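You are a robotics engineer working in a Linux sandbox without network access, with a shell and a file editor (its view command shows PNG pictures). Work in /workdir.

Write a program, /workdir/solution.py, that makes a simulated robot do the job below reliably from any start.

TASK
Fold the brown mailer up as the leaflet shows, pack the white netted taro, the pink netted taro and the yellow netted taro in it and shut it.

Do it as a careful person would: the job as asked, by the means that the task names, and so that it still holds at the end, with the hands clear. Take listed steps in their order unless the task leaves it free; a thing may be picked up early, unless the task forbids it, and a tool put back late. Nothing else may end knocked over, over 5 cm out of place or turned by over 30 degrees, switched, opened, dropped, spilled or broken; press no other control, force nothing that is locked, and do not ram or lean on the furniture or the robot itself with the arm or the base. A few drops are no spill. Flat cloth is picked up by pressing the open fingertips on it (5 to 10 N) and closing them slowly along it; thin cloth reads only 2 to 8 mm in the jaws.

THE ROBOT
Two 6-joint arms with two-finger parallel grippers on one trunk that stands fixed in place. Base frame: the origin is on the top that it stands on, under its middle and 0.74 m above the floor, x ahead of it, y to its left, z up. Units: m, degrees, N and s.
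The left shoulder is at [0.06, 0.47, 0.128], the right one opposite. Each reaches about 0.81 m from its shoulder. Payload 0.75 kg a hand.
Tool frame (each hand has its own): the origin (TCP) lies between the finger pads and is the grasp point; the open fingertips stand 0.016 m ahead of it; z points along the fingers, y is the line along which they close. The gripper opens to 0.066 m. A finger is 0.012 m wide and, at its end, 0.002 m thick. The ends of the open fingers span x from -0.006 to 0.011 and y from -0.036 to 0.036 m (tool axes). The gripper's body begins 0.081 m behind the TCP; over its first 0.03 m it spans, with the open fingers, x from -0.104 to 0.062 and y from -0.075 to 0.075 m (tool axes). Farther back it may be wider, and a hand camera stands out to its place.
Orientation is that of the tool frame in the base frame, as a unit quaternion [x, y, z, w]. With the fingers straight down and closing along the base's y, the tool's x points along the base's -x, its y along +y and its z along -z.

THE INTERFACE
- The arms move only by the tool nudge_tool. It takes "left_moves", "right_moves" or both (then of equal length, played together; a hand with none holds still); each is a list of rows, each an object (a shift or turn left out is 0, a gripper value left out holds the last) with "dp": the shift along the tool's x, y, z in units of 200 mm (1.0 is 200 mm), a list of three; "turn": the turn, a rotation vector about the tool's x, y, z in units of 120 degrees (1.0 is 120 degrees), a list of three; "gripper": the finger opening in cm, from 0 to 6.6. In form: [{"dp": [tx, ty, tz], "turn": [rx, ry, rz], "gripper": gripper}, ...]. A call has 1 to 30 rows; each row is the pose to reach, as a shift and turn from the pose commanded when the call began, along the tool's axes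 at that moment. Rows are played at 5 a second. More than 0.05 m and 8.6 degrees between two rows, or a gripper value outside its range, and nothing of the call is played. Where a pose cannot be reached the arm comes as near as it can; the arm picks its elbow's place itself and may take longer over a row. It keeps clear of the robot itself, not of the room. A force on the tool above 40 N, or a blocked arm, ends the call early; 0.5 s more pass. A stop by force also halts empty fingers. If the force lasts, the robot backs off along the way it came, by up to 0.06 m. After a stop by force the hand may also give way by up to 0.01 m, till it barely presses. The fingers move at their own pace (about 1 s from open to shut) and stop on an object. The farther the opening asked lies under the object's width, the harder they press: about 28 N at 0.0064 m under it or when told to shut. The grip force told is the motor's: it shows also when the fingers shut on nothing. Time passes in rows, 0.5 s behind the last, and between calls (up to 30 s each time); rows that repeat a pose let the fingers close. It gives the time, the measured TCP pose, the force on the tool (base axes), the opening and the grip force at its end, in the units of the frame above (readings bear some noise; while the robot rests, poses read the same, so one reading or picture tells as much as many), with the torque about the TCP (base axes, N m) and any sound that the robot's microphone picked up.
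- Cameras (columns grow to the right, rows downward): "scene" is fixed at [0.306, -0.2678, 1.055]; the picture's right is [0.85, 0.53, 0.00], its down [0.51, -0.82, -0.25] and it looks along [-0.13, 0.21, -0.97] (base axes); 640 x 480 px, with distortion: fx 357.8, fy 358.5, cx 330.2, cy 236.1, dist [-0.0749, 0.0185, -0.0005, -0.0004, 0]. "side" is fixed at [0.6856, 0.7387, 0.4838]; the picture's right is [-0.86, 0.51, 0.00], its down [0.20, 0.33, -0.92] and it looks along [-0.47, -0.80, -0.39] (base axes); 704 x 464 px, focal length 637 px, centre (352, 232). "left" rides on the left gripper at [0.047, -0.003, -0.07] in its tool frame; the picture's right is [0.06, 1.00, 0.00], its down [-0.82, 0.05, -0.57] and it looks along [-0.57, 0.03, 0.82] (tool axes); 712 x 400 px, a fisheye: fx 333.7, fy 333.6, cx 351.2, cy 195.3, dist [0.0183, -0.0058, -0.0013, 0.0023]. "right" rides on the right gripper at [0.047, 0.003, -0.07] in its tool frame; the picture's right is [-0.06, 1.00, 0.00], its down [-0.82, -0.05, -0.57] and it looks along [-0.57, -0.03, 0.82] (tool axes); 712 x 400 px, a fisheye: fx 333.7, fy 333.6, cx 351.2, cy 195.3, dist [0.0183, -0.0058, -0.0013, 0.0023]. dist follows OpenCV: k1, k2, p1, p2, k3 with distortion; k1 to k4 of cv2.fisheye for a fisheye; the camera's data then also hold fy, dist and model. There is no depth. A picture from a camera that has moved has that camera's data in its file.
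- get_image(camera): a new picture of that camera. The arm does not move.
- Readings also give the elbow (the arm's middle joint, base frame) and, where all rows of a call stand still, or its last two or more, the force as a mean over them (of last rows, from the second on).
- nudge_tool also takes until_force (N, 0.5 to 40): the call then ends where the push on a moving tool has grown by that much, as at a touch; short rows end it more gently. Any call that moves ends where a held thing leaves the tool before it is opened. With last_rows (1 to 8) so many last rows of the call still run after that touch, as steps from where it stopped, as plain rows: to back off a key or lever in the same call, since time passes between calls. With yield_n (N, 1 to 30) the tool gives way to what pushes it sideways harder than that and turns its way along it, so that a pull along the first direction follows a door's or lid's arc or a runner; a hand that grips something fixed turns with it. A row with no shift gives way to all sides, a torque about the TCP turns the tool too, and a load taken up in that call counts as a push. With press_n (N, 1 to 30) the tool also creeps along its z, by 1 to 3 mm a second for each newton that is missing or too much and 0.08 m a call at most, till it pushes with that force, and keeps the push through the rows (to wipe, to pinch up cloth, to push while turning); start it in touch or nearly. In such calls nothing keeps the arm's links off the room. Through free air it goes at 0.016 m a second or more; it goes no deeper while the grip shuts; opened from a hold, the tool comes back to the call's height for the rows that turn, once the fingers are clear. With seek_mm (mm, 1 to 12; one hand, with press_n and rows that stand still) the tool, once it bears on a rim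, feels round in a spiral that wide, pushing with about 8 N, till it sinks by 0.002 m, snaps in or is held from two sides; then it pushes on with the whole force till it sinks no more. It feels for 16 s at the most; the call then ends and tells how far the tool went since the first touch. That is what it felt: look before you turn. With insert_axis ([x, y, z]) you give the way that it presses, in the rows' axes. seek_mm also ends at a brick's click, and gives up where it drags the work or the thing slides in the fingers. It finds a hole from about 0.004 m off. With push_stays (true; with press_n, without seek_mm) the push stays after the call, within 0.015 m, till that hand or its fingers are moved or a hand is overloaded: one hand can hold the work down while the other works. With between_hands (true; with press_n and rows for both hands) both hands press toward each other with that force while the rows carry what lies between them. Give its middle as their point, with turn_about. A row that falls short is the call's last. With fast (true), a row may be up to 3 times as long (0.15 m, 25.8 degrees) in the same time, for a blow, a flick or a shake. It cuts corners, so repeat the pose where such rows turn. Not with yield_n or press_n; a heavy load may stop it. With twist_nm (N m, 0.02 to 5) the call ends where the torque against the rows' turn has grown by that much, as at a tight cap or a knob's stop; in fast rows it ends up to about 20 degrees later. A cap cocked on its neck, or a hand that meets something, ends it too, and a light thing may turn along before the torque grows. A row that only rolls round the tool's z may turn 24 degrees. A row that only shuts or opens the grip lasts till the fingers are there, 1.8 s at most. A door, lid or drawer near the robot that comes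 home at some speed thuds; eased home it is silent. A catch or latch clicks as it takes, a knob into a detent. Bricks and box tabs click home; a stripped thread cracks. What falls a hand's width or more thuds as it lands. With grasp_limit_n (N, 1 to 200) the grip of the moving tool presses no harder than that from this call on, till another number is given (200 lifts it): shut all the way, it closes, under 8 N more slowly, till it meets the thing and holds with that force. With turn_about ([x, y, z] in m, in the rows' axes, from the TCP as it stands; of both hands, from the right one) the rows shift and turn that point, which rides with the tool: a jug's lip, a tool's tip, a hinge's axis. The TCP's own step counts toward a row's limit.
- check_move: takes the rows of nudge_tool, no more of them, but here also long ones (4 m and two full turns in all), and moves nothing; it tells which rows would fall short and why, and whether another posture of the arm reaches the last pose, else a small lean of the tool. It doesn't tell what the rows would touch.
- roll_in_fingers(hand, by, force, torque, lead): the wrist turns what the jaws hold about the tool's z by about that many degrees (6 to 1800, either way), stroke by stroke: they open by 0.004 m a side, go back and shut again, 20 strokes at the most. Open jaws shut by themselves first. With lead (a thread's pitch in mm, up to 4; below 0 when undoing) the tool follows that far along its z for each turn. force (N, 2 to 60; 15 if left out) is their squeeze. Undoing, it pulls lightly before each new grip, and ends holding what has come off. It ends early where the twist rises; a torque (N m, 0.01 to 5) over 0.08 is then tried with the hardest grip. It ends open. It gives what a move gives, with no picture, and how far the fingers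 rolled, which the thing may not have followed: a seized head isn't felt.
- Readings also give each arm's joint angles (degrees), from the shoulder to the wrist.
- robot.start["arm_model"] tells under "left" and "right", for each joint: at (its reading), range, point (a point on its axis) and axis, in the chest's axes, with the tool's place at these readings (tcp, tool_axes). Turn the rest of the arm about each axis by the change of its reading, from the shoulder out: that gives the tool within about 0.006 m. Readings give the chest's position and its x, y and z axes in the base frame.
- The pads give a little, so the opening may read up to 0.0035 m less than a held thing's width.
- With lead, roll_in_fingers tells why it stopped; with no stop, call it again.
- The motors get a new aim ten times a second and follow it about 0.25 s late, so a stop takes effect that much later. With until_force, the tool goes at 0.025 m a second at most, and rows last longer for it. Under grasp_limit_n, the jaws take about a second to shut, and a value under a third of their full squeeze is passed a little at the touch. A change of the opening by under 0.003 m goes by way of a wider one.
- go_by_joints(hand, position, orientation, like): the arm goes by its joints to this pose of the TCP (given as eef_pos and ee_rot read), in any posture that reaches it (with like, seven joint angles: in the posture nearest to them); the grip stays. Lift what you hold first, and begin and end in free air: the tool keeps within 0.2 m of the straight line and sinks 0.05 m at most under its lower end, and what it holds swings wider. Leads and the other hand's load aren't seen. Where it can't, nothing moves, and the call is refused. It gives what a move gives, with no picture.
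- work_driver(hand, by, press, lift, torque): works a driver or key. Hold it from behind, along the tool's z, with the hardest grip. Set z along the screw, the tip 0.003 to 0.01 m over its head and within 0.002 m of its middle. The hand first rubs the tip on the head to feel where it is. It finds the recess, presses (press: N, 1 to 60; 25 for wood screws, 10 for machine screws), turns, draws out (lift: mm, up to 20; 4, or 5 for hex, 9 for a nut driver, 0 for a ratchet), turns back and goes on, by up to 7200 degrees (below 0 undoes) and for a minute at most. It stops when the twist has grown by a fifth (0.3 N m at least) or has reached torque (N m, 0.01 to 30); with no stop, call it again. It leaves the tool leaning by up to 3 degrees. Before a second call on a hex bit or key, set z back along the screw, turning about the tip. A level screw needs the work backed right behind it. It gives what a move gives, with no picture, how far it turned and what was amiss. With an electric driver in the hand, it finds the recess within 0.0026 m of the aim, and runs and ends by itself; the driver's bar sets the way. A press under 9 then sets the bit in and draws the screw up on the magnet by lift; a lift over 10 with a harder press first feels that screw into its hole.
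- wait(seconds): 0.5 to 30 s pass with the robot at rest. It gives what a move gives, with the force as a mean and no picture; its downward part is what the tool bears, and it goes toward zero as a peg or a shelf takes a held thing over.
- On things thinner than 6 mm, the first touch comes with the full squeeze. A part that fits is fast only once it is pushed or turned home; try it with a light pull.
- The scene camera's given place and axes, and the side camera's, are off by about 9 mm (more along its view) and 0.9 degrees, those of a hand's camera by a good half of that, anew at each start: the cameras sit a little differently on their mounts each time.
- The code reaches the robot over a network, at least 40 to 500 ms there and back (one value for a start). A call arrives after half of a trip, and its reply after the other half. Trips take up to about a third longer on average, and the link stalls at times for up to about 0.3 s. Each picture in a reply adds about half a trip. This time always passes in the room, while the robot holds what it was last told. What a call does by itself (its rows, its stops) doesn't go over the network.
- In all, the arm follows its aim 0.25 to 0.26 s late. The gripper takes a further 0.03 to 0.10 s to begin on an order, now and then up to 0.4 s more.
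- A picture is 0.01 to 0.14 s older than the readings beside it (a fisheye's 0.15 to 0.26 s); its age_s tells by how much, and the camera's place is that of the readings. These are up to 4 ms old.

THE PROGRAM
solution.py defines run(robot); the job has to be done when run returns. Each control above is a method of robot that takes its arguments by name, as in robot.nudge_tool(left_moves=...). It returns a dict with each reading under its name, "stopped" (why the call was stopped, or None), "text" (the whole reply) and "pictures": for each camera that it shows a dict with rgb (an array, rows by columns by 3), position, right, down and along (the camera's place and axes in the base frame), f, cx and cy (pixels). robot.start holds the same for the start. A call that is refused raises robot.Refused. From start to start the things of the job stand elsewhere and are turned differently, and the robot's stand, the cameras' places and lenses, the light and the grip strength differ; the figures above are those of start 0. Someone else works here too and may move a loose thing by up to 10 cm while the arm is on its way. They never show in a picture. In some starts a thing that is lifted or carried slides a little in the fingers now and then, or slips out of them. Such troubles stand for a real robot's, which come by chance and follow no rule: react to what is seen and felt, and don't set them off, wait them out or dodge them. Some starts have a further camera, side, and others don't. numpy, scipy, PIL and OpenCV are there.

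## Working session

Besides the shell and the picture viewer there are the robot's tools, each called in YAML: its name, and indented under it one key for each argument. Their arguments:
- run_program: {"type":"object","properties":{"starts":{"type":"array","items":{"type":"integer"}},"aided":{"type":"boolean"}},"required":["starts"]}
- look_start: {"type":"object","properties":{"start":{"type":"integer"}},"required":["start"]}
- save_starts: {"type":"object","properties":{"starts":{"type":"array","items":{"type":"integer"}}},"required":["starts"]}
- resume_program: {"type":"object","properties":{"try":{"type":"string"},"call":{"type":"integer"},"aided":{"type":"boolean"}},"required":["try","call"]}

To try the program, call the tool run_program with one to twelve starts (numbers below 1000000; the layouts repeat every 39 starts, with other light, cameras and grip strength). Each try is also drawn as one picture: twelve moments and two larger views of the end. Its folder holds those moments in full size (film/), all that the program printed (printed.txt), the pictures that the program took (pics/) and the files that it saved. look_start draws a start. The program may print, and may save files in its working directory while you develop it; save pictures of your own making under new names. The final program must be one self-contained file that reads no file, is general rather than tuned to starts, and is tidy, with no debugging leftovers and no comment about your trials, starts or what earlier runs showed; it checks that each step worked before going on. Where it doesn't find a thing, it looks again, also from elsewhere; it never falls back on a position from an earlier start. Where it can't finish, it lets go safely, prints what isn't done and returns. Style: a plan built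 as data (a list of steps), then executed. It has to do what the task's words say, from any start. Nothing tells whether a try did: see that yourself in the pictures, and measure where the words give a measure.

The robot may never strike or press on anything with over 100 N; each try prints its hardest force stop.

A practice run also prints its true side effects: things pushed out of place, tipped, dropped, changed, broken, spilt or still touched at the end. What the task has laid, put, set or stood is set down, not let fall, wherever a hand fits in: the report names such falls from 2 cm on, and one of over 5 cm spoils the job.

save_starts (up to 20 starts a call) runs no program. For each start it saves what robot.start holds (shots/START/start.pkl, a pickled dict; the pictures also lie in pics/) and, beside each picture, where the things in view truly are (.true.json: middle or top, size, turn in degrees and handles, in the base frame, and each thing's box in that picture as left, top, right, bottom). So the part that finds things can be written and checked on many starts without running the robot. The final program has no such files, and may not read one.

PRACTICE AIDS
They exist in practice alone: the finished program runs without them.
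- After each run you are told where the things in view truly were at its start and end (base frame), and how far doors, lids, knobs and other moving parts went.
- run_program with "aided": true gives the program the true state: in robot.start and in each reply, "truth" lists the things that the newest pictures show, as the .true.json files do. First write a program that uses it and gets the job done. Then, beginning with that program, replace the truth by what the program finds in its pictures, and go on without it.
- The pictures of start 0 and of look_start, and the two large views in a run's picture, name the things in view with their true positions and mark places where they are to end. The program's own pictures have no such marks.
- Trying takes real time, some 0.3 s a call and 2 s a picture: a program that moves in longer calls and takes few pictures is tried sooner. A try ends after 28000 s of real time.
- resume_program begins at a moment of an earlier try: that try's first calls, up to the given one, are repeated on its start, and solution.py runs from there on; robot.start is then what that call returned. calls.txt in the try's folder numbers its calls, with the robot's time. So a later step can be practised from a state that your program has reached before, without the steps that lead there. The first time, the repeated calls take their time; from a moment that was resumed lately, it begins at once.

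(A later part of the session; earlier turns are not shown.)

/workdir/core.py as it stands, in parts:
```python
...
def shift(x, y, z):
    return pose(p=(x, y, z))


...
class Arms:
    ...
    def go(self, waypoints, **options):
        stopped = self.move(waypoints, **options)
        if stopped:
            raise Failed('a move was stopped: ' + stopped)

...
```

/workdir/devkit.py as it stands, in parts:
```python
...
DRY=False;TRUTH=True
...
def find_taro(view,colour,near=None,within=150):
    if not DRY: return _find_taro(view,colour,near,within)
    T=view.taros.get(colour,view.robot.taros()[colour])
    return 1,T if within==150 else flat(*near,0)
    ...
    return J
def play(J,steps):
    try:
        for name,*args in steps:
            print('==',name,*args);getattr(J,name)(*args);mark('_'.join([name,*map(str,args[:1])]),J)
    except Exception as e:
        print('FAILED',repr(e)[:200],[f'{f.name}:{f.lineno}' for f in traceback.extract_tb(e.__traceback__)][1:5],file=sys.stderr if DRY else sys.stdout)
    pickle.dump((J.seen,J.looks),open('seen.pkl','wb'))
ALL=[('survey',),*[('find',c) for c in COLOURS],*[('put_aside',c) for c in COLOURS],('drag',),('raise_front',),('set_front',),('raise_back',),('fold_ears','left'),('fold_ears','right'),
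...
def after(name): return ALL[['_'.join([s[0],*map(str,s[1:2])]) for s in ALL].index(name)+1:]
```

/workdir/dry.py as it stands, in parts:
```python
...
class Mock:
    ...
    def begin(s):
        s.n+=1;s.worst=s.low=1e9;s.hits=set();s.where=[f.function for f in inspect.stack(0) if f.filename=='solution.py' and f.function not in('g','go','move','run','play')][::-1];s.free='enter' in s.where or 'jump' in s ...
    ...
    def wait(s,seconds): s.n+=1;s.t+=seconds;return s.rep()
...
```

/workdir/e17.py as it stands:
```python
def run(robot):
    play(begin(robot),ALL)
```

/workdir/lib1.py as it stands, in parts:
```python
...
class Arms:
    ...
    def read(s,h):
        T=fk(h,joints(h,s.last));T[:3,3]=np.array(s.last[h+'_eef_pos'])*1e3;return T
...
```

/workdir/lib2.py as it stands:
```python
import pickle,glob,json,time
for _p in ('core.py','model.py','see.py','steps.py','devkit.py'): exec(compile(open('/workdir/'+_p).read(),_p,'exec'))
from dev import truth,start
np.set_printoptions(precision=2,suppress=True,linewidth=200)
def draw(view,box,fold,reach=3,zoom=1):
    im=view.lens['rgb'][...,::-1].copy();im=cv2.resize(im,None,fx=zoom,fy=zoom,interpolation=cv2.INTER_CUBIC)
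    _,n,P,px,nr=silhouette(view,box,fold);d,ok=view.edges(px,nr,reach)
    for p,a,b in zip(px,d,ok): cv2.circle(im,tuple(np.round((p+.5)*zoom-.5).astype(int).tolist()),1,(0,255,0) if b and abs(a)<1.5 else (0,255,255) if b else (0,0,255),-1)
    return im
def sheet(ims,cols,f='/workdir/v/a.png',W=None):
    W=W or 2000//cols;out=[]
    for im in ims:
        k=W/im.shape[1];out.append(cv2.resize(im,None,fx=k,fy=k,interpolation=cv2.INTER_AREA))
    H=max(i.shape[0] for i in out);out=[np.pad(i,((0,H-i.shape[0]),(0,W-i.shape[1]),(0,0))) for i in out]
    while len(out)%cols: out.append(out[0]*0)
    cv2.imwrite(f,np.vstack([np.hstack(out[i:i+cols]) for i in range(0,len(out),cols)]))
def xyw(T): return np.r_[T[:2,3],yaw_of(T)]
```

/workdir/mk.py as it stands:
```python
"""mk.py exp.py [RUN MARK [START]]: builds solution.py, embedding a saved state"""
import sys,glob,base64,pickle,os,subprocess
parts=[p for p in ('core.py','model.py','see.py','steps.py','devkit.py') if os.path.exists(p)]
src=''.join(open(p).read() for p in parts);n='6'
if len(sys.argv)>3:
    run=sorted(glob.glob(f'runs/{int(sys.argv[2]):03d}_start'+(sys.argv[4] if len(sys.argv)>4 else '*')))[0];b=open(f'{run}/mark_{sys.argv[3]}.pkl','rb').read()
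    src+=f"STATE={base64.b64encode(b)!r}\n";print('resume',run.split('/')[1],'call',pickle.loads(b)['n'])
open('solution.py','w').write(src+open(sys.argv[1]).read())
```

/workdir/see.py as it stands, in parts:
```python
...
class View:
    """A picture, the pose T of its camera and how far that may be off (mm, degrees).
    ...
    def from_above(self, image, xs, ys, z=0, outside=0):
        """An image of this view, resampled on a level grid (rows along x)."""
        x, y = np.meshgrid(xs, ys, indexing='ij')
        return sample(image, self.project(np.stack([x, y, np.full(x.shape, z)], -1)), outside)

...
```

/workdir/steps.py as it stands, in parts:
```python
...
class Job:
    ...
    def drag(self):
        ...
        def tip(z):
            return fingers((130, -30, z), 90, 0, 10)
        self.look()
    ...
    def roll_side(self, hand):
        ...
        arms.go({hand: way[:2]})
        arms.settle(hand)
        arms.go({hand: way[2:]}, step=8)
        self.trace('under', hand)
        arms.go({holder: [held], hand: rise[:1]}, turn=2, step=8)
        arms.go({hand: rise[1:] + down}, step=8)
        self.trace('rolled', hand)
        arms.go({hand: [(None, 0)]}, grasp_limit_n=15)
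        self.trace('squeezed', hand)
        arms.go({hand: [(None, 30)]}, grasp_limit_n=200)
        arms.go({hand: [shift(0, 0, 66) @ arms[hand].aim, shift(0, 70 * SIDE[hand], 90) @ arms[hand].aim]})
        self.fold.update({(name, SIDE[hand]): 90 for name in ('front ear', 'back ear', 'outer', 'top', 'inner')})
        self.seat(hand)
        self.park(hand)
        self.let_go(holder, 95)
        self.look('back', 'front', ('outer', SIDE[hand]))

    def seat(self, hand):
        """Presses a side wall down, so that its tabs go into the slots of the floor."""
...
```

```bash
cd /workdir; sed -i 's/return fingers((130, -30, z), 90, 0, 10)/return fingers((130, -20, z), 0, 0, 10)/' steps.py; python mk.py e17.py; for n in 32 29; do (OMP_NUM_THREADS=1 timeout 500 python dry.py $n -l 2>&1 | grep -v "^jump\|raise_front\|roll_side ap\|shut ap" | cut -c1-520) & done; wait
```

```text
!! 78 set_front>overfold apart 297 low 7 {('right', 'back')}
dry ok 350 calls 798 s
-440 256.0 288.0; -400 256.0 591.0; -360 246.0 595.0; -320 246.0 600.0; -280 182.0 580.0; -240 165.0 576.0; -200 167.0 569.0; -160 169.0 571.0; -120 115.0 557.0; -80 118.0 411.0; -40 188.0 403.0; 0 294.0 314.0; 40 223.0 333.0; 80 104.0 342.0; 120 94.0 345.0; 160 85.0 360.0; 200 164.0 354.0; 240 146.0 354.0; 280 194.0 307.0; 320 256.0 288.0; 360 256.0 288.0; 400 256.0 288.0; 
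!! 78 set_front>overfold apart 297 low 7 {('right', 'back')}
dry ok 350 calls 796 s
-440 256.0 288.0; -400 256.0 591.0; -360 246.0 595.0; -320 246.0 600.0; -280 182.0 580.0; -240 165.0 576.0; -200 167.0 569.0; -160 169.0 571.0; -120 223.0 557.0; -80 175.0 411.0; -40 152.0 403.0; 0 155.0 314.0; 40 223.0 333.0; 80 104.0 342.0; 120 94.0 345.0; 160 85.0 360.0; 200 164.0 354.0; 240 146.0 354.0; 280 194.0 307.0; 320 256.0 288.0; 360 256.0 288.0; 400 256.0 288.0; 
```

run_program:
  starts: [7,19,29,32]
  aided: true

```text
start 7: the program ran to its end; ended at 131 s after 78 calls; force stops 0; side effects: none; picture: runs/042_start7/film.png
truly, at the start (base frame, m): brown mailer middle [0.194, 0.028, 0.002], turned 112.0 degrees; white netted taro middle [0.277, -0.233, 0.017], turned 173.0 degrees; brown mailer inside top [0.19, 0.026, 0.003], turned 112.0 degrees; pink netted taro middle [0.049, -0.259, 0.017], turned 152.0 degrees; yellow netted taro middle [0.284, 0.383, 0.018], turned 163.0 degrees; brown mailer left inner wall middle [0.268, -0.157, 0.002], turned to 0.0 degrees (shut 90.0, open 0.0); brown mailer left wall top middle [0.255, -0.125, 0.002], turned to 0.0 degrees (shut 90.0, open 0.0); brown mailer left front ear middle [0.319, -0.051, 0.002], turned to -0.0 degrees (shut 90.0, open 0.0); brown mailer front wall middle [0.275, 0.06, 0.002], turned to 0.0 degrees (shut 90.0, open 0.0); brown mailer left outer wall middle [0.242, -0.093, 0.002], turned to -0.0 degrees (shut 90.0, open 0.0); brown mailer right front ear middle [0.23, 0.171, 0.002], turned to -0.0 degrees (shut 90.0, open 0.0); brown mailer left back ear middle [0.158, -0.116, 0.002], turned to 0.0 degrees (shut 90.0, open 0.0); brown mailer right outer wall middle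 [0.145, 0.149, 0.002], turned to -0.0 degrees (shut 90.0, open 0.0); brown mailer right wall top middle [0.133, 0.181, 0.002], turned to 0.0 degrees (shut 90.0, open 0.0); brown mailer right inner wall middle [0.12, 0.213, 0.002], turned to 0.0 degrees (shut 90.0, open 0.0); brown mailer back wall middle [0.112, -0.005, 0.002], turned to -0.0 degrees (shut 90.0, open 0.0)
truly, at the end (base frame, m): brown mailer middle [0.194, 0.028, 0.002], turned 112.0 degrees; white netted taro middle [0.277, -0.233, 0.017], turned 173.0 degrees; brown mailer inside top [0.19, 0.026, 0.003], turned 112.0 degrees; pink netted taro middle [0.049, -0.259, 0.017], turned 152.0 degrees; yellow netted taro middle [0.284, 0.383, 0.018], turned 163.0 degrees; brown mailer right inner wall middle [0.12, 0.213, 0.002], turned to 0.0 degrees (shut 90.0, open 0.0); brown mailer right wall top middle [0.133, 0.181, 0.002], turned to 0.0 degrees (shut 90.0, open 0.0); brown mailer right outer wall middle [0.145, 0.149, 0.002], turned to -0.0 degrees (shut 90.0, open 0.0); brown mailer right back ear middle [0.069, 0.107, 0.002], turned to 0.0 degrees (shut 90.0, open 0.0); brown mailer right front ear middle [0.23, 0.171, 0.002], turned to -0.0 degrees (shut 90.0, open 0.0); brown mailer right lid wing middle [-0.01, 0.065, 0.002], turned to 0.0 degrees (shut 90.0, open 0.0); brown mailer back wall middle [0.112, -0.005, 0.002], turned to -0.0 degrees (shut 90.0, open 0.0); brown mailer front wall middle [0.275, 0.06, 0.002], turned to 0.0 degrees (shut 90.0, open 0.0); brown mailer left inner wall middle [0.268, -0.157, 0.002], turned to 0.0 degrees (shut 90.0, open 0.0); brown mailer lid middle [0.032, -0.037, 0.002], turned to -0.0 degrees (shut 90.0, open 0.0); brown mailer left wall top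 middle [0.255, -0.125, 0.002], turned to 0.0 degrees (shut 90.0, open 0.0)
truly, parts that move: brown mailer left inner wall turns from 90 (shut) to 0 (open) degrees: 0 at the start, 0 to 0 on the way, 0 at the end; brown mailer left wall top turns from 90 (shut) to 0 (open) degrees: 0 at the start, 0 to 0 on the way, 0 at the end; brown mailer left front ear turns from 90 (shut) to 0 (open) degrees: -0 at the start, -0 to -0 on the way, -0 at the end; brown mailer front wall turns from 90 (shut) to 0 (open) degrees: 0 at the start, 0 to 0 on the way, 0 at the end; brown mailer left outer wall turns from 90 (shut) to 0 (open) degrees: -0 at the start, -0 to -0 on the way, -0 at the end; brown mailer right front ear turns from 90 (shut) to 0 (open) degrees: -0 at the start, -0 to -0 on the way, -0 at the end; brown mailer left back ear turns from 90 (shut) to 0 (open) degrees: 0 at the start, 0 to 0 on the way, 0 at the end; brown mailer right outer wall turns from 90 (shut) to 0 (open) degrees: -0 at the start, -0 to -0 on the way, -0 at the end
== survey
survey (190 31 112) edge 355.0 gauge (-3.3 2.6 -0.0)
== find white
== find pink
== find yellow
== put_aside white
   white 0.25 err(61 -366 -35)
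FAILED Failed('the white taro is not where it was') ['put_aside:870', 'pick:827']

start 19: the program ran to its end; ended at 754 s after 468 calls; force stops 1, the hardest at 54 N; side effects: netted white is still touched; picture: runs/042_start19/film.png
truly, at the start (base frame, m): brown mailer middle [0.211, 0.009, 0.002], turned 110.0 degrees; white netted taro middle [0.28, -0.223, 0.017], turned -164.0 degrees; brown mailer inside top [0.207, 0.007, 0.003], turned 110.0 degrees; pink netted taro middle [0.005, -0.225, 0.017], turned 168.0 degrees; yellow netted taro middle [0.169, 0.331, 0.018], turned -155.0 degrees; brown mailer right front ear middle [0.252, 0.151, 0.002], turned to -0.0 degrees (shut 90.0, open 0.0); brown mailer front wall middle [0.293, 0.038, 0.002], turned to -0.0 degrees (shut 90.0, open 0.0); brown mailer left inner wall middle [0.279, -0.179, 0.002], turned to -0.0 degrees (shut 90.0, open 0.0); brown mailer right outer wall middle [0.167, 0.131, 0.002], turned to 0.0 degrees (shut 90.0, open 0.0); brown mailer left wall top middle [0.267, -0.147, 0.002], turned to -0.0 degrees (shut 90.0, open 0.0); brown mailer left outer wall middle [0.255, -0.114, 0.002], turned to -0.0 degrees (shut 90.0, open 0.0); brown mailer right wall top middle [0.155, 0.164, 0.002], turned to -0.0 degrees (shut 90.0, open 0.0); brown mailer left front ear middle [0.333, -0.075, 0.002], turned to -0.0 degrees (shut 90.0, open 0.0); brown mailer right inner wall middle [0.143, 0.196, 0.002], turned to -0.0 degrees (shut 90.0, open 0.0); brown mailer left back ear middle [0.17, -0.134, 0.002], turned to 0.0 degrees (shut 90.0, open 0.0); brown mailer right back ear middle [0.089, 0.092, 0.002], turned to 0.0 degrees (shut 90.0, open 0.0)
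truly, at the end (base frame, m): brown mailer middle [0.267, 0.034, 0.002], turned 97.0 degrees; white netted taro middle [0.286, -0.035, 0.082], turned 177.0 degrees; brown mailer inside top [0.263, 0.033, 0.003], turned 97.0 degrees; pink netted taro middle [0.003, -0.278, 0.017], turned 168.0 degrees; yellow netted taro middle [0.169, 0.331, 0.018], turned -155.0 degrees; brown mailer left inner wall middle [0.278, -0.056, 0.064], turned to 74.8 degrees (shut 90.0, open 0.0); brown mailer left wall top middle [0.282, -0.088, 0.062], turned to 42.3 degrees (shut 90.0, open 0.0); brown mailer left front ear middle [0.312, -0.058, 0.033], turned to 86.2 degrees (shut 90.0, open 0.0); brown mailer left outer wall middle [0.281, -0.077, 0.03], turned to 66.0 degrees (shut 90.0, open 0.0); brown mailer left back ear middle [0.245, -0.066, 0.034], turned to 85.8 degrees (shut 90.0, open 0.0); brown mailer front wall middle [0.325, 0.041, 0.033], turned to 86.3 degrees (shut 90.0, open 0.0); brown mailer left lid wing middle [0.216, -0.084, 0.12], turned to -0.7 degrees (shut 90.0, open 0.0); brown mailer back wall middle [0.209, 0.027, 0.033], turned to 85.5 degrees (shut 90.0, open 0.0); brown mailer lid middle [0.203, 0.026, 0.119], turned to 1.0 degrees (shut 90.0, open 0.0); brown mailer tuck flap middle [0.198, 0.025, 0.202], turned to 0.0 degrees (shut 90.0, open 0.0); brown mailer right front ear middle [0.289, 0.136, 0.033], turned to 81.6 degrees (shut 90.0, open 0.0)
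truly, parts that move: brown mailer right front ear turns from 90 (shut) to 0 (open) degrees: -0 at the start, -16.2 to 135.6 on the way, 81.6 at the end; brown mailer front wall turns from 90 (shut) to 0 (open) degrees: -0 at the start, -0 to 143.8 on the way, 86.3 at the end; brown mailer left inner wall turns from 90 (shut) to 0 (open) degrees: -0 at the start, -0 to 111.3 on the way, 74.8 at the end; brown mailer right outer wall turns from 90 (shut) to 0 (open) degrees: 0 at the start, -0.5 to 90.4 on the way, 41.7 at the end; brown mailer left wall top turns from 90 (shut) to 0 (open) degrees: -0 at the start, -0 to 69.1 on the way, 42.3 at the end; brown mailer left outer wall turns from 90 (shut) to 0 (open) degrees: -0 at the start, -0 to 90.4 on the way, 66 at the end; brown mailer right wall top turns from 90 (shut) to 0 (open) degrees: -0 at the start, -0 to 66.6 on the way, 35.8 at the end; brown mailer left front ear turns from 90 (shut) to 0 (open) degrees: -0 at the start, -16.2 to 130.6 on the way, 86.2 at the end
) #152] d(0 0 0)
[dragged #161] d(3 15 6) |e(-1 5 4) F(5 7 8) g7 |e(1 -2 4) F(-4 2 6) g7
[look (289 4 94) #175] d(-0 -0 0)
== raise_front
[front #184] d(-2 -1 1) t1 front=134 |e(-1 -1 2) F(-0 -2 3) g2
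[look (290 2 95) #197] d(-1 -0 0) front=78
== set_front
[over #211] d(2 -1 -0) fe+=-16 front=144 fe-=-16 |e(3 -0 4) F(0 -0 6) g3
[look (294 0 95) !fe++4 !fe-+4 #224] d(-0 -0 0) fe+=-4 front=86 fe-=-4
== raise_back
[tipped #234] d(-1 -1 0) t7 front=89 t-=3 o-=3 |e(1 -1 2) F(7 -7 1) g2
[pinched #245] d(-1 1 0) o-=1 be+=44 |e(0 1 -1) F(-1 1 1) g2
[over #258] d(-3 -10 2) front=85 be-=-28 be+=-32 back=148 |e(-2 1 2) F(1 4 6) g3
[look (256 0 91) !fe++4 !fe-+4 !be-+13 #271] d(0 0 -0) be-=-13 be+=-6 back=88
== fold_ears left
[ear #287] d(-2 -5 0) be+=140 back=83 |e(-1 -2 -4) F(3 1 1) g0
[ear #296] d(-1 -5 0) fe+=136 be+=83 back=78 |e(-1 -1 -0) F(3 2 1) g0
[look (262 -1 91) !fe++7 !fe-+4 !be-+13 #311] d(-1 -1 -0) fe+=80
== fold_ears right
[ear #326] d(6 -8 -2) be-=139 back=82 |e(3 -0 -0) F(-3 3 2) g0
[ear #333] d(4 -6 -1) fe-=131 be-=83 |e(-0 0 -1) F(-2 2 -0) g0
[look (268 3 91) #348] d(-0 0 -0) fe-=77
== roll_side right
[under #364] d(5 -2 1) t9 back=92 |e(-1 1 0) F(-3 4 1) g0
   #367 stopped stopped in row 15 (right hand): the held thing left the tool; the commanded pose is now the measured one
[rolled #369] d(-0 -5 1) front=82 i-=108 t-=68 o-=90 fe-=90 be-=90 |e(1 1 1) F(0 1 1) g10
[squeezed #371] d(1 -6 1) i-=111 |e(1 -0 1) F(2 1 2) g9
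[seat #382] d(0 -5 1) i-=73 t-=45 o-=50 be-=87 |e(5 0 9) F(4 -1 11) g0
[look (273 3 91) !i-+28 !t-+50 !o--8 !fe-+9 !be-+5 #399] d(1 -0 0) i-=62 t-=39 fe-=81 back=88
== roll_side left
[under #415] d(-2 -2 -0) t9 |e(2 -0 -1) F(3 3 1) g0
[rolled #419] d(-1 -5 -0) t1 fe+=90 o+=90 t+=67 i+=113 be+=90 |e(-1 2 -0) F(-6 -3 -0) g10
[squeezed #421] d(1 -5 0) t1 |e(0 3 -1) F(-5 -1 0) g9
[seat #432] d(2 -4 0) t1 fe+=86 o+=43 t+=42 i+=78 be+=85 |e(-4 -1 10) F(-2 0 12) g0
[look (277 5 91) !fe++9 !o++63 !t++54 !i++28 !be++6 #449] d(-0 1 -0) fe+=80 o-=46 t+=36 i+=62
== pack white -45 -6
   white 0.87 err(1 -0 -0)
   white 0.84 err(1 2 -0)
[gripped 22 #466] d(0 0 -0) |e(1 -0 2) F(2 -1 0) g38
   #468 stopped stopped in row 2 (right hand): the force on the tool passed its limit at 54 N (the readings are from after the
FAILED Failed('a move was stopped: stopped in row 2 (right hand): the force on the tool passed its limit at 54 N (the readings are from after the stop); the commanded pose is now the measured one') ['pack:882', 'set_down:850', 'go:278']

start 29: the program ran to its end; ended at 240 s after 188 calls; force stops 1, the hardest at 40 N; side effects: none; picture: runs/042_start29/film.png
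truly, at the start (base frame, m): brown mailer middle [0.208, 0.131, 0.002], turned 62.0 degrees; white netted taro middle [0.141, -0.241, 0.017], turned 179.0 degrees; brown mailer inside top [0.205, 0.133, 0.003], turned 62.0 degrees; pink netted taro middle [0.029, -0.135, 0.017], turned 165.0 degrees; yellow netted taro middle [0.309, 0.372, 0.018], turned -165.0 degrees; brown mailer left front ear middle [0.228, -0.015, 0.002], turned to -0.0 degrees (shut 90.0, open 0.0); brown mailer front wall middle [0.286, 0.09, 0.002], turned to 0.0 degrees (shut 90.0, open 0.0); brown mailer left outer wall middle [0.147, 0.017, 0.002], turned to -0.0 degrees (shut 90.0, open 0.0); brown mailer left wall top middle [0.13, -0.014, 0.002], turned to 0.0 degrees (shut 90.0, open 0.0); brown mailer left inner wall middle [0.114, -0.044, 0.002], turned to 0.0 degrees (shut 90.0, open 0.0); brown mailer right front ear middle [0.341, 0.196, 0.002], turned to -0.0 degrees (shut 90.0, open 0.0); brown mailer right inner wall middle [0.303, 0.307, 0.002], turned to 0.0 degrees (shut 90.0, open 0.0); brown mailer left back ear middle [0.075, 0.067, 0.002], turned to 0.0 degrees (shut 90.0, open 0.0); brown mailer back wall middle [0.131, 0.173, 0.002], turned to -0.0 degrees (shut 90.0, open 0.0); brown mailer right wall top middle [0.286, 0.277, 0.002], turned to 0.0 degrees (shut 90.0, open 0.0); brown mailer right outer wall middle [0.27, 0.246, 0.002], turned to -0.0 degrees (shut 90.0, open 0.0)
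truly, at the end (base frame, m): brown mailer middle [0.307, 0.028, 0.002], turned 71.0 degrees; white netted taro middle [0.079, -0.282, 0.017], turned 174.0 degrees; brown mailer inside top [0.303, 0.03, 0.003], turned 71.0 degrees; pink netted taro middle [0.0, -0.279, 0.017], turned 176.0 degrees; yellow netted taro middle [0.261, 0.489, 0.018], turned 176.0 degrees; brown mailer left front ear middle [0.351, -0.113, 0.002], turned to 0.0 degrees (shut 90.0, open 0.0); brown mailer left outer wall middle [0.265, -0.095, 0.002], turned to 0.0 degrees (shut 90.0, open 0.0); brown mailer left wall top middle [0.254, -0.128, 0.002], turned to 0.1 degrees (shut 90.0, open 0.0); brown mailer front wall middle [0.39, 0.0, 0.002], turned to 0.0 degrees (shut 90.0, open 0.0); brown mailer left inner wall middle [0.243, -0.16, 0.002], turned to 0.0 degrees (shut 90.0, open 0.0); brown mailer left back ear middle [0.187, -0.058, 0.002], turned to 0.0 degrees (shut 90.0, open 0.0); brown mailer right inner wall middle [0.37, 0.217, 0.002], turned to -0.0 degrees (shut 90.0, open 0.0); brown mailer right lid wing middle [0.176, 0.189, 0.002], turned to 0.0 degrees (shut 90.0, open 0.0); brown mailer right back ear middle [0.263, 0.17, 0.002], turned to 0.1 degrees (shut 90.0, open 0.0); brown mailer right front ear middle [0.427, 0.115, 0.002], turned to 0.1 degrees (shut 90.0, open 0.0); brown mailer right wall top middle [0.359, 0.185, 0.002], turned to 0.5 degrees (shut 90.0, open 0.0)
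truly, parts that move: brown mailer left front ear turns from 90 (shut) to 0 (open) degrees: -0 at the start, -0 to -0 on the way, 0 at the end; brown mailer front wall turns from 90 (shut) to 0 (open) degrees: 0 at the start, 0 to 0 on the way, 0 at the end; brown mailer left outer wall turns from 90 (shut) to 0 (open) degrees: -0 at the start, -0 to -0 on the way, 0 at the end; brown mailer left wall top turns from 90 (shut) to 0 (open) degrees: 0 at the start, 0 to 0.1 on the way, 0.1 at the end; brown mailer left inner wall turns from 90 (shut) to 0 (open) degrees: 0 at the start, 0 to 0 on the way, 0 at the end; brown mailer right front ear turns from 90 (shut) to 0 (open) degrees: -0 at the start, -0 to 0.1 on the way, 0.1 at the end; brown mailer right inner wall turns from 90 (shut) to 0 (open) degrees: 0 at the start, 0 to 0 on the way, -0 at the end; brown mailer left back ear turns from 90 (shut) to 0 (open) degrees: 0 at the start, 0 to 0 on the way, 0 at the end
== survey
survey (209 132 62) edge 408.0 gauge (0.7 0.0 0.1)
== find white
== find pink
== find yellow
== put_aside white
   white 0.83 err(0 1 7)
   white 0.79 err(0 1 7)
[gripped 22 #87] d(0 -0 -0) |e(-1 0 1) F(3 -1 0) g40
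[down #93] d(0 -0 -0) |e(1 0 1) F(1 -1 4) g40
   white 0.88 err(-2 -2 -0)
== put_aside pink
   pink 0.94 err(2 2 3)
   pink 0.95 err(2 2 3)
[gripped 22 #116] d(-0 0 -0) |e(-0 1 1) F(-0 1 0) g38
[down #120] d(-0 0 -0) |e(-1 0 1) F(-1 -2 9) g38
   pink 0.96 err(2 3 16)
== put_aside yellow
   yellow 0.97 err(1 1 3)
   yellow 0.98 err(1 1 3)
[gripped 22 #144] d(-0 0 -0) |e(1 4 -3) F(-0 -4 4) g42
[down #150] d(-0 -0 -0) |e(1 -2 -0) F(0 -1 2) g42
   yellow 0.98 err(0 -0 -2)
== drag
[look (209 132 62) #163] d(-0 0 -0)
[dragged #172] d(31 49 -20) |e(-1 -2 3) F(5 4 8) g8 |e(7 6 3) F(-3 7 5) g9
[look (308 29 72) #186] d(0 9 -3)
== raise_front
   #188 stopped stopped in row 9 (right hand): the force on the tool passed its limit at 40 N (the readings are from after the
FAILED Failed('a move was stopped: stopped in row 9 (right hand): the force on the tool passed its limit at 40 N (the readings are from after the stop); the commanded pose is now the measured one') ['raise_front:922', 'go:278']

start 32: the program ran to its end; ended at 826 s after 473 calls; force stops 1, the hardest at 52 N; side effects: taro box left inner is still touched; netted white is still touched; picture: runs/042_start32/film.png
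truly, at the start (base frame, m): brown mailer middle [0.171, 0.049, 0.002], turned 62.0 degrees; white netted taro middle [0.177, -0.212, 0.017], turned 153.0 degrees; brown mailer inside top [0.168, 0.05, 0.003], turned 62.0 degrees; pink netted taro middle [0.003, -0.231, 0.017], turned 162.0 degrees; yellow netted taro middle [0.208, 0.268, 0.018], turned -135.0 degrees; brown mailer right front ear middle [0.304, 0.113, 0.002], turned to -0.0 degrees (shut 90.0, open 0.0); brown mailer left front ear middle [0.191, -0.098, 0.002], turned to -0.0 degrees (shut 90.0, open 0.0); brown mailer front wall middle [0.248, 0.007, 0.002], turned to 0.0 degrees (shut 90.0, open 0.0); brown mailer right wall top middle [0.249, 0.194, 0.002], turned to 0.0 degrees (shut 90.0, open 0.0); brown mailer right outer wall middle [0.232, 0.163, 0.002], turned to -0.0 degrees (shut 90.0, open 0.0); brown mailer right inner wall middle [0.265, 0.224, 0.002], turned to 0.0 degrees (shut 90.0, open 0.0); brown mailer right back ear middle [0.151, 0.195, 0.002], turned to 0.0 degrees (shut 90.0, open 0.0); brown mailer left outer wall middle [0.11, -0.066, 0.002], turned to -0.0 degrees (shut 90.0, open 0.0); brown mailer left wall top middle [0.093, -0.097, 0.002], turned to 0.0 degrees (shut 90.0, open 0.0); brown mailer left inner wall middle [0.077, -0.127, 0.002], turned to 0.0 degrees (shut 90.0, open 0.0); brown mailer back wall middle [0.093, 0.09, 0.002], turned to -0.0 degrees (shut 90.0, open 0.0)
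truly, at the end (base frame, m): brown mailer middle [0.243, 0.026, 0.002], turned 90.0 degrees; white netted taro middle [0.252, -0.045, 0.082], turned 169.0 degrees; brown mailer inside top [0.239, 0.026, 0.003], turned 90.0 degrees; pink netted taro middle [0.0, -0.279, 0.017], turned 173.0 degrees; yellow netted taro middle [0.259, 0.486, 0.018], turned 178.0 degrees; brown mailer left inner wall middle [0.243, -0.065, 0.064], turned to 77.0 degrees (shut 90.0, open 0.0); brown mailer left front ear middle [0.276, -0.065, 0.033], turned to 98.4 degrees (shut 90.0, open 0.0); brown mailer left wall top middle [0.243, -0.097, 0.062], turned to 40.6 degrees (shut 90.0, open 0.0); brown mailer left outer wall middle [0.243, -0.085, 0.03], turned to 65.9 degrees (shut 90.0, open 0.0); brown mailer left back ear middle [0.211, -0.07, 0.032], turned to 87.6 degrees (shut 90.0, open 0.0); brown mailer left lid wing middle [0.186, -0.084, 0.12], turned to 0.7 degrees (shut 90.0, open 0.0); brown mailer front wall middle [0.302, 0.026, 0.033], turned to 86.9 degrees (shut 90.0, open 0.0); brown mailer lid middle [0.187, 0.026, 0.12], turned to 0.8 degrees (shut 90.0, open 0.0); brown mailer back wall middle [0.187, 0.026, 0.033], turned to 89.5 degrees (shut 90.0, open 0.0); brown mailer tuck flap middle [0.187, 0.026, 0.202], turned to 0.0 degrees (shut 90.0, open 0.0); brown mailer right wall top middle [0.244, 0.121, 0.065], turned to 80.8 degrees (shut 90.0, open 0.0)
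truly, parts that move: brown mailer right front ear turns from 90 (shut) to 0 (open) degrees: -0 at the start, -21.1 to 142.9 on the way, 89.5 at the end; brown mailer left front ear turns from 90 (shut) to 0 (open) degrees: -0 at the start, -21.1 to 139.4 on the way, 98.4 at the end; brown mailer front wall turns from 90 (shut) to 0 (open) degrees: 0 at the start, 0 to 145.7 on the way, 86.9 at the end; brown mailer right wall top turns from 90 (shut) to 0 (open) degrees: 0 at the start, 0 to 80.8 on the way, 80.8 at the end; brown mailer right outer wall turns from 90 (shut) to 0 (open) degrees: -0 at the start, -0 to 90.3 on the way, 89.6 at the end; brown mailer right inner wall turns from 90 (shut) to 0 (open) degrees: 0 at the start, 0 to 109.2 on the way, 98.5 at the end; brown mailer right back ear turns from 90 (shut) to 0 (open) degrees: 0 at the start, -32.4 to 135.6 on the way, 89.5 at the end; brown mailer left outer wall turns from 90 (shut) to 0 (open) degrees: -0 at the start, -0 to 90.2 on the way, 65.9 at the end
d 22 #145] d(-0 -0 -0) |e(1 -3 1) F(0 1 0) g42
[down #148] d(0 -0 -0) |e(0 -1 -0) F(2 1 2) g42
   yellow 0.98 err(3 -1 2)
== drag
[look (169 51 62) #161] d(0 -0 -0)
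[dragged #170] d(5 11 -6) |e(-0 -3 4) F(4 2 6) g8 |e(7 5 4) F(-2 6 6) g9
[look (242 1 86) #184] d(-1 -0 0)
== raise_front
[front #193] d(3 3 0) t1 front=134 |e(1 1 3) F(1 0 3) g2
[look (241 3 86) #206] d(-0 -0 -0) front=78
== set_front
[over #220] d(2 2 0) fe+=-21 fe-=-21 front=146 |e(2 1 2) F(-1 -0 5) g3
[look (241 1 86) !fe++9 !fe-+9 #233] d(0 0 -0) fe+=-9 fe-=-9 front=87
== raise_back
[tipped #244] d(-2 0 0) t8 o-=5 be-=3 |e(0 -1 0) F(7 -6 1) g2
[pinched #255] d(-0 3 1) t1 be+=44 o-=1 |e(-0 -1 1) F(-5 -0 -3) g2
[over #268] d(-4 -17 4) be+=-32 back=148 be-=-28 |e(-3 0 2) F(0 3 6) g3
[look (246 -7 84) !fe++9 !fe-+9 !be-+14 #281] d(0 0 -0) be+=-6 back=86 be-=-14
== fold_ears left
[ear #297] d(-0 1 1) t3 front=83 be+=135 |e(1 -3 -2) F(3 2 2) g0
[ear #306] d(1 0 0) t4 fe+=143 be+=80 back=82 |e(-2 -1 1) F(2 2 1) g0
[look (246 -6 84) !fe++4 !fe-+9 !be-+13 #321] d(-1 0 -0) fe+=85
== fold_ears right
[ear #337] d(5 2 -0) back=86 be-=135 |e(2 -2 1) F(-3 1 1) g0
[ear #346] d(4 3 0) fe-=139 be-=80 |e(0 -2 -2) F(-3 2 1) g0
[look (243 -1 84) !fe-+5 #361] d(-1 -0 -0) fe-=83
== roll_side right
[under #374] d(6 -2 0) t8 back=91 |e(-1 -1 -1) F(-4 1 2) g0
[rolled #378] d(1 -4 1) fe-=90 o-=90 t-=69 i-=109 be-=90 |e(1 2 -2) F(8 -2 -0) g10
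[squeezed #380] d(-0 -5 0) |e(-0 2 -3) F(5 -1 -0) g8
[seat #391] d(-1 -4 0) o-=45 t-=44 i-=76 be-=86 |e(5 -1 9) F(1 1 12) g0
[look (246 -4 85) !fe-+7 !o-+67 !t-+52 !i-+30 !be-+7 #408] d(-0 0 -0) fe-=83 o-=43 t-=38 i-=60 back=88 be-=84
== roll_side left
[under #424] d(-3 -3 -0) t9 |e(1 -0 0) F(4 5 2) g0
[rolled #428] d(-0 -5 -1) fe+=90 t+=69 o+=90 i+=109 be+=90 lid=3 |e(-4 1 3) F(-6 -2 4) g16
[squeezed #430] d(2 -6 -0) t+=77 i+=104 |e(1 2 -1) F(1 3 10) g9
   #439 heard: click, click
[seat #441] d(2 -5 -0) t+=81 i+=99 |e(-1 -2 4) F(-3 1 8) g0
[look (252 -1 84) !t++9 !o+-4 !i+-8 #458] d(-1 -0 -0)
== pack white -45 -6
   white 0.83 err(-1 2 3)
   white 0.80 err(-1 2 3)
[gripped 22 #472] d(0 -0 -0) |e(0 0 -1) F(-0 -0 -0) g40
   #473 stopped stopped in row 29 (right hand): the force on the tool passed its limit at 52 N (the readings are from after th
FAILED Failed('a move was stopped: stopped in row 29 (right hand): the force on the tool passed its limit at 52 N (the readings are from after the stop); the commanded pose is now the measured one') ['pack:882', 'set_down:850', 'go:278']
```

```bash
cd /workdir; python - <<'E'
s=open('steps.py').read()
def rep(a,b):
    global s
    assert s.count(a)==1,a
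    s=s.replace(a,b)
rep("""        self.trace('squeezed', hand)
        arms.go({hand: [(None, 30)]}, grasp_limit_n=200)
""","""        self.trace('squeezed', hand)
        arms[hand].pressing = True
        for _ in range(3):
            arms.go({hand: [shift(0, 0, -3) @ arms[hand].aim]}, step=1.5)
            self.trace('stroke', hand)
        arms.wait(8)
        arms.go({hand: [(None, 30)]}, grasp_limit_n=200)
        arms[hand].pressing = False
        self.trace('opened', hand)
""")
open('steps.py','w').write(s)
s=open('devkit.py').read()
rep("def play(J,steps):\n","def play(J,steps):\n    out=sys.stdout\n    if not DRY: sys.stdout=open('log.txt','w',buffering=1)\n")
rep("    pickle.dump((J.seen","    sys.stdout=out;pickle.dump((J.seen")
open('devkit.py','w').write(s)
E
cat > e18.py <<'E'
def run(robot):
    play(begin(robot),after('fold_ears_right'))
E
python mk.py e18.py 42 fold_ears_right 19; OMP_NUM_THREADS=1 python dry.py 19 2>&1 | tail -1; ls runs/042_start29/pics | tr '\n' ' '; cat mo.py
```

```text
resume 042_start19 call 348
dry ok 541 calls 1009 s
000_left.json 000_left.png 000_right.json 000_right.png 000_scene.json 000_scene.png 000_side.json 000_side.png 005_scene.json 005_scene.png 008_left.json 008_left.png 012_left.json 012_left.png 015_left.json 015_left.png 019_left.json 019_left.png 022_left.json 022_left.png 026_left.json 026_left.png 029_left.json 029_left.png 033_left.json 033_left.png 036_left.json 036_left.png 042_right.json 042_right.png 046_right.json 046_right.png 049_right.json 049_right.png 053_right.json 053_right.png 056_right.json 056_right.png 060_right.json 060_right.png 063_right.json 063_right.png 067_right.json 067_right.png 070_right.json 070_right.png 075_scene.json 075_scene.png 080_scene.json 080_scene.png 082_scene.json 082_scene.png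 084_scene.json 084_scene.png 086_scene.json 086_scene.png 091_right.json 091_right.png 095_right.json 095_right.png 101_scene.json 101_scene.png 107_scene.json 107_scene.png 111_right.json 111_right.png 117_scene.json 117_scene.png 121_right.json 121_right.png 126_right.json 126_right.png 133_scene.json 133_scene.png 137_scene.json 137_scene.png 141_right.json 141_right.png 147_scene.json 147_scene.png 151_left.json 151_left.png 156_left.json 156_left.png 163_scene.json 163_scene.png 169_scene.json 169_scene.png 173_left.json 173_left.png 179_scene.json 179_scene.png 181_left.json 181_left.png 183_right.json 183_right.png 194_scene.json 194_scene.png 205_scene.json 205_scene.png 207_left.json 207_left.png 209_right.json 209_right.png import sys,glob,cv2,numpy as np,os
# montage of a run's own pictures: mo.py run [cols] [filter] [first] [last]
run=sorted(glob.glob(f'/workdir/runs/{int(sys.argv[1]):03d}_*'))[0]
cols=int(sys.argv[2]) if len(sys.argv)>2 else 2
flt=sys.argv[3] if len(sys.argv)>3 else ''
fs=[f for f in sorted(glob.glob(run+'/pics/*.png')) if not os.path.basename(f).startswith('000') and any(k in os.path.basename(f) for k in flt.split(','))]
a=int(sys.argv[4]) if len(sys.argv)>4 else 0
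b=int(sys.argv[5]) if len(sys.argv)>5 else 9999
fs=[f for f in fs if a<=int(os.path.basename(f).split('_')[0])<=b]
W=min(712,2000//cols);H=int(W*0.62)
ims=[]
for f in fs:
    im=cv2.imread(f); k=min(W/im.shape[1],H/im.shape[0]); im=cv2.resize(im,None,fx=k,fy=k,interpolation=cv2.INTER_AREA)
    o=np.zeros((H,W,3),np.uint8); o[:im.shape[0],:im.shape[1]]=im[:H,:W]; cv2.putText(o,os.path.basename(f)[:-4],(5,20),0,0.6,(0,255,255),2); ims.append(o)
while len(ims)%cols: ims.append(np.zeros((H,W,3),np.uint8))
cv2.imwrite('/workdir/v/a.png',np.vstack([np.hstack(ims[i:i+cols]) for i in range(0,len(ims),cols)]))
```

resume_program:
  try: "042_start19"
  call: 348
  aided: true

```text
start 19: the program ran to its end; ended at 780 s after 139 calls; force stops 0; side effects: none; picture: runs/043_start19/film.png
truly, at the start (base frame, m): brown mailer middle [0.211, 0.009, 0.002], turned 110.0 degrees; white netted taro middle [0.28, -0.223, 0.017], turned -164.0 degrees; brown mailer inside top [0.207, 0.007, 0.003], turned 110.0 degrees; pink netted taro middle [0.005, -0.225, 0.017], turned 168.0 degrees; yellow netted taro middle [0.169, 0.331, 0.018], turned -155.0 degrees; brown mailer right front ear middle [0.252, 0.151, 0.002], turned to -0.0 degrees (shut 90.0, open 0.0); brown mailer front wall middle [0.293, 0.038, 0.002], turned to -0.0 degrees (shut 90.0, open 0.0); brown mailer left inner wall middle [0.279, -0.179, 0.002], turned to -0.0 degrees (shut 90.0, open 0.0); brown mailer right outer wall middle [0.167, 0.131, 0.002], turned to 0.0 degrees (shut 90.0, open 0.0); brown mailer left wall top middle [0.267, -0.147, 0.002], turned to -0.0 degrees (shut 90.0, open 0.0); brown mailer left outer wall middle [0.255, -0.114, 0.002], turned to -0.0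 degrees (shut 90.0, open 0.0); brown mailer right wall top middle [0.155, 0.164, 0.002], turned to -0.0 degrees (shut 90.0, open 0.0); brown mailer left front ear middle [0.333, -0.075, 0.002], turned to -0.0 degrees (shut 90.0, open 0.0); brown mailer right inner wall middle [0.143, 0.196, 0.002], turned to -0.0 degrees (shut 90.0, open 0.0); brown mailer left back ear middle [0.17, -0.134, 0.002], turned to 0.0 degrees (shut 90.0, open 0.0); brown mailer right back ear middle [0.089, 0.092, 0.002], turned to 0.0 degrees (shut 90.0, open 0.0)
truly, at the end (base frame, m): brown mailer middle [0.277, 0.023, 0.002], turned 91.0 degrees; white netted taro middle [0.276, -0.025, 0.02], turned -172.0 degrees; brown mailer inside top [0.273, 0.022, 0.003], turned 91.0 degrees; pink netted taro middle [0.003, -0.278, 0.017], turned 168.0 degrees; yellow netted taro middle [0.169, 0.331, 0.018], turned -155.0 degrees; brown mailer left front ear middle [0.313, -0.077, 0.034], turned to 78.8 degrees (shut 90.0, open 0.0); brown mailer front wall middle [0.337, 0.023, 0.033], turned to 83.3 degrees (shut 90.0, open 0.0); brown mailer back wall middle [0.221, 0.022, 0.033], turned to 90.8 degrees (shut 90.0, open 0.0); brown mailer left outer wall middle [0.278, -0.107, 0.002], turned to 0.5 degrees (shut 90.0, open 0.0); brown mailer left back ear middle [0.218, -0.098, 0.032], turned to -10.0 degrees (shut 90.0, open 0.0); brown mailer left wall top middle [0.279, -0.142, 0.002], turned to 1.1 degrees (shut 90.0, open 0.0); brown mailer lid middle [0.222, 0.022, 0.119], turned to 0.3 degrees (shut 90.0, open 0.0); brown mailer left lid wing middle [0.224, -0.088, 0.12], turned to 1.0 degrees (shut 90.0, open 0.0); brown mailer right inner wall middle [0.276, 0.114, 0.035],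 turned to 100.8 degrees (shut 90.0, open 0.0); brown mailer right front ear middle [0.311, 0.118, 0.034], turned to 89.5 degrees (shut 90.0, open 0.0); brown mailer right outer wall middle [0.276, 0.121, 0.033], turned to 89.7 degrees (shut 90.0, open 0.0)
truly, parts that move: brown mailer right front ear turns from 90 (shut) to 0 (open) degrees: -0 at the start, -16.3 to 135.6 on the way, 89.5 at the end; brown mailer front wall turns from 90 (shut) to 0 (open) degrees: -0 at the start, -0 to 143.9 on the way, 83.3 at the end; brown mailer left inner wall turns from 90 (shut) to 0 (open) degrees: -0 at the start, -0 to 0.9 on the way, 0.9 at the end; brown mailer right outer wall turns from 90 (shut) to 0 (open) degrees: 0 at the start, -0.1 to 90.4 on the way, 89.7 at the end; brown mailer left wall top turns from 90 (shut) to 0 (open) degrees: -0 at the start, -0 to 2.4 on the way, 1.1 at the end; brown mailer left outer wall turns from 90 (shut) to 0 (open) degrees: -0 at the start, -0 to 3.6 on the way, 0.5 at the end; brown mailer right wall top turns from 90 (shut) to 0 (open) degrees: -0 at the start, -0 to 79.6 on the way, 78.4 at the end; brown mailer left front ear turns from 90 (shut) to 0 (open) degrees: -0 at the start, -16.3 to 133.7 on the way, 78.8 at the end
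```

```bash
cd /workdir; cat runs/043*/log.txt | cut -c1-170; python - <<'E'
import cv2,numpy as np
ims=[cv2.imread(f'/workdir/runs/042_start29/pics/{k}_scene.png') for k in (179,194,205)]
cv2.imwrite('v/a.png',np.hstack(ims))
E
```

```text
== roll_side right
[under #362] d(-0 3 -1) be-=-13 back=70 |e(1 -2 -1) F(-2 4 2) g0
[rolled #366] d(5 3 0) |e(0 1 -2) F(6 -3 -3) g12
[squeezed #368] d(0 -2 -1) t1 fe-=89 |e(0 -0 0) F(6 -3 0) g2
[stroke #370] d(-0 -2 -2) |e(-1 0 1) F(1 1 6) g2
[stroke #372] d(-0 -2 -2) |e(-0 -0 4) F(-1 2 8) g2
[stroke #374] d(0 -2 -1) front=90 |e(-0 0 2) F(-2 2 6) g2
[opened #377] d(0 -2 -1) front=86 fe-=79 |e(0 0 -0) F(1 -1 3) g30
[seat #387] d(0 -2 -1) |e(2 2 1) F(0 -0 2) g0
[look (270 3 89) !i-+90 !t-+89 !o-+114 !fe-+10 !be-+103 !back+19 !lid+5 #404] d(1 -0 -0)
== roll_side left
[under #420] d(-6 -1 -0) t8 back=92 |e(1 1 -1) F(3 2 2) g0
[rolled #424] d(-2 -4 -1) fe+=90 front=83 o+=90 t+=69 i+=110 be+=90 |e(-3 3 3) F(-5 -3 4) g10
[squeezed #426] d(-1 -4 -0) |e(-1 4 1) F(1 5 13) g8
[stroke #428] d(-1 -4 -0) |e(-1 4 4) F(5 6 18) g8
[stroke #430] d(-1 -4 -0) |e(-1 4 6) F(8 8 22) g8
[stroke #432] d(-1 -4 -0) t+=74 i+=106 |e(-2 4 9) F(6 6 25) g9
   #433 heard: click, click
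[opened #435] d(-1 -4 -0) t+=78 i+=101 |e(-2 3 8) F(-2 -2 1) g30
[seat #445] d(24 -7 1) t6 |e(0 0 1) F(-2 -0 2) g0
[look (275 21 91) !t++11 !i+-11 #462] d(-0 -0 -0) be-=-10
== pack white -45 -6
   white 0.83 err(-1 1 -1)
   white 0.81 err(1 1 5)
[gripped 22 #479] d(0 0 -0) |e(-1 1 -1) F(-0 1 1) g39
[down #486] d(-0 0 -0) |e(1 1 2) F(1 -1 1) g39
FAILED Failed('the right arm cannot reach [315. -13.  86.]') ['pack:882', 'set_down:855', 'go:276', 'move:255']
```

View /workdir/v/a.png

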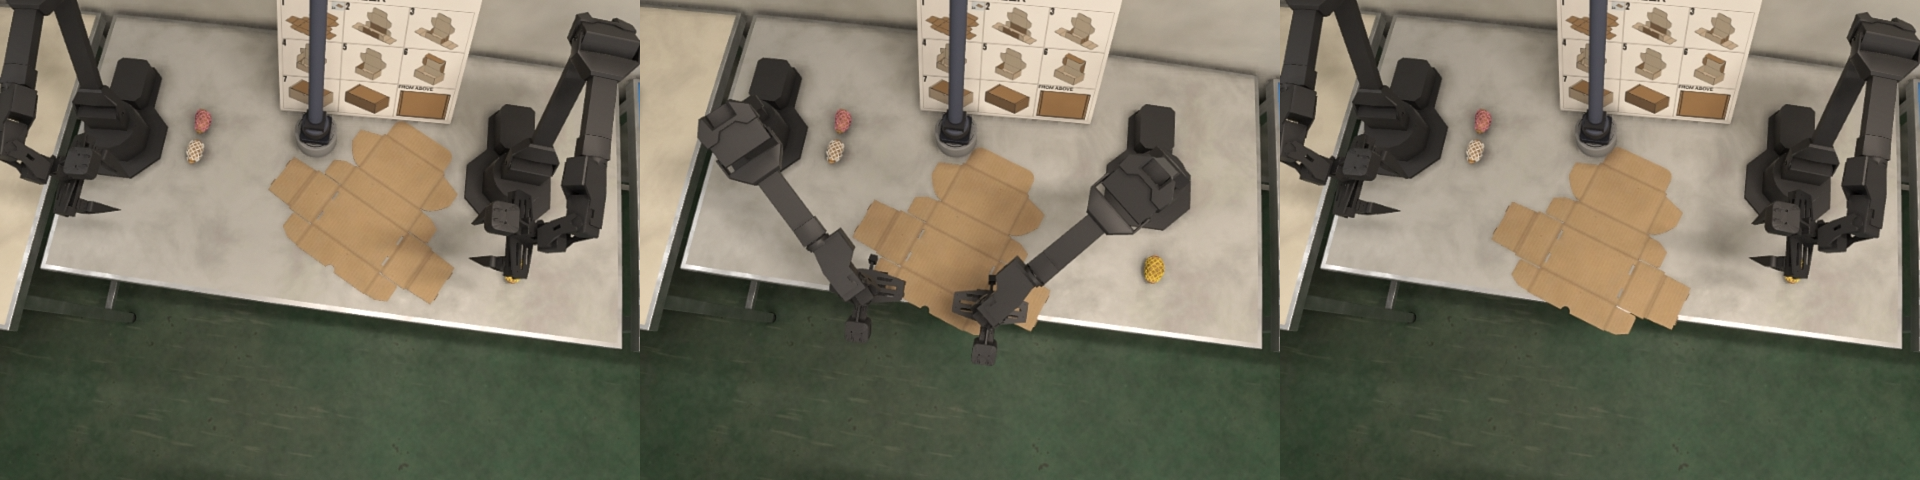

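```bash
cd /workdir; cat >> lib2.py <<'E'
def load(run,n):
    seen,looks=pickle.load(open(glob.glob(f'/workdir/runs/{run:03d}_start{n}/seen.pkl')[0],'rb'));return seen,looks
def mkview(s): return View(dict(s['lens'],rgb=cv2.imdecode(s['png'],1)),s['T'].copy(),s['doubt'])
E
cat > t17.py <<'E'
from lib2 import *
seen,_=load(42,7);v=mkview(seen[0]);print(find_taro(v,'white'),(v.lens['rgb']>=250).mean((0,1)),v.lens['rgb'].max((0,1)))
xs,ys=np.arange(440,-100,-2.),np.arange(600,-600,-2.)
r,g,b=[ndimage.gaussian_filter(v.from_above(v.rgb[...,c],xs,ys,19),1.3)+.01 for c in range(3)];a,bb=(r-g)/r,(g-b)/r
f=lambda x:np.dstack([(x*255).clip(0,255).astype(np.uint8)]*3)
sheet([v.lens['rgb'][...,::-1],(np.dstack([b,g,r])*170).clip(0,255).astype(np.uint8),f((a+bb)*2+.3),f((a+bb>.07)&(a+bb<.26)&(abs(a-bb)<.1)&(r>.4))],2,W=800)
E
OMP_NUM_THREADS=1 python t17.py
```

```text
(0.7564427852630615, array([[  0.81,  -0.59,   0.  , 134.  ],
       [  0.59,   0.81,   0.  , 152.  ],
       [  0.  ,   0.  ,   1.  ,   0.  ],
       [  0.  ,   0.  ,   0.  ,   1.  ]])) [0.3  0.19 0.1 ] [255 255 255]
```

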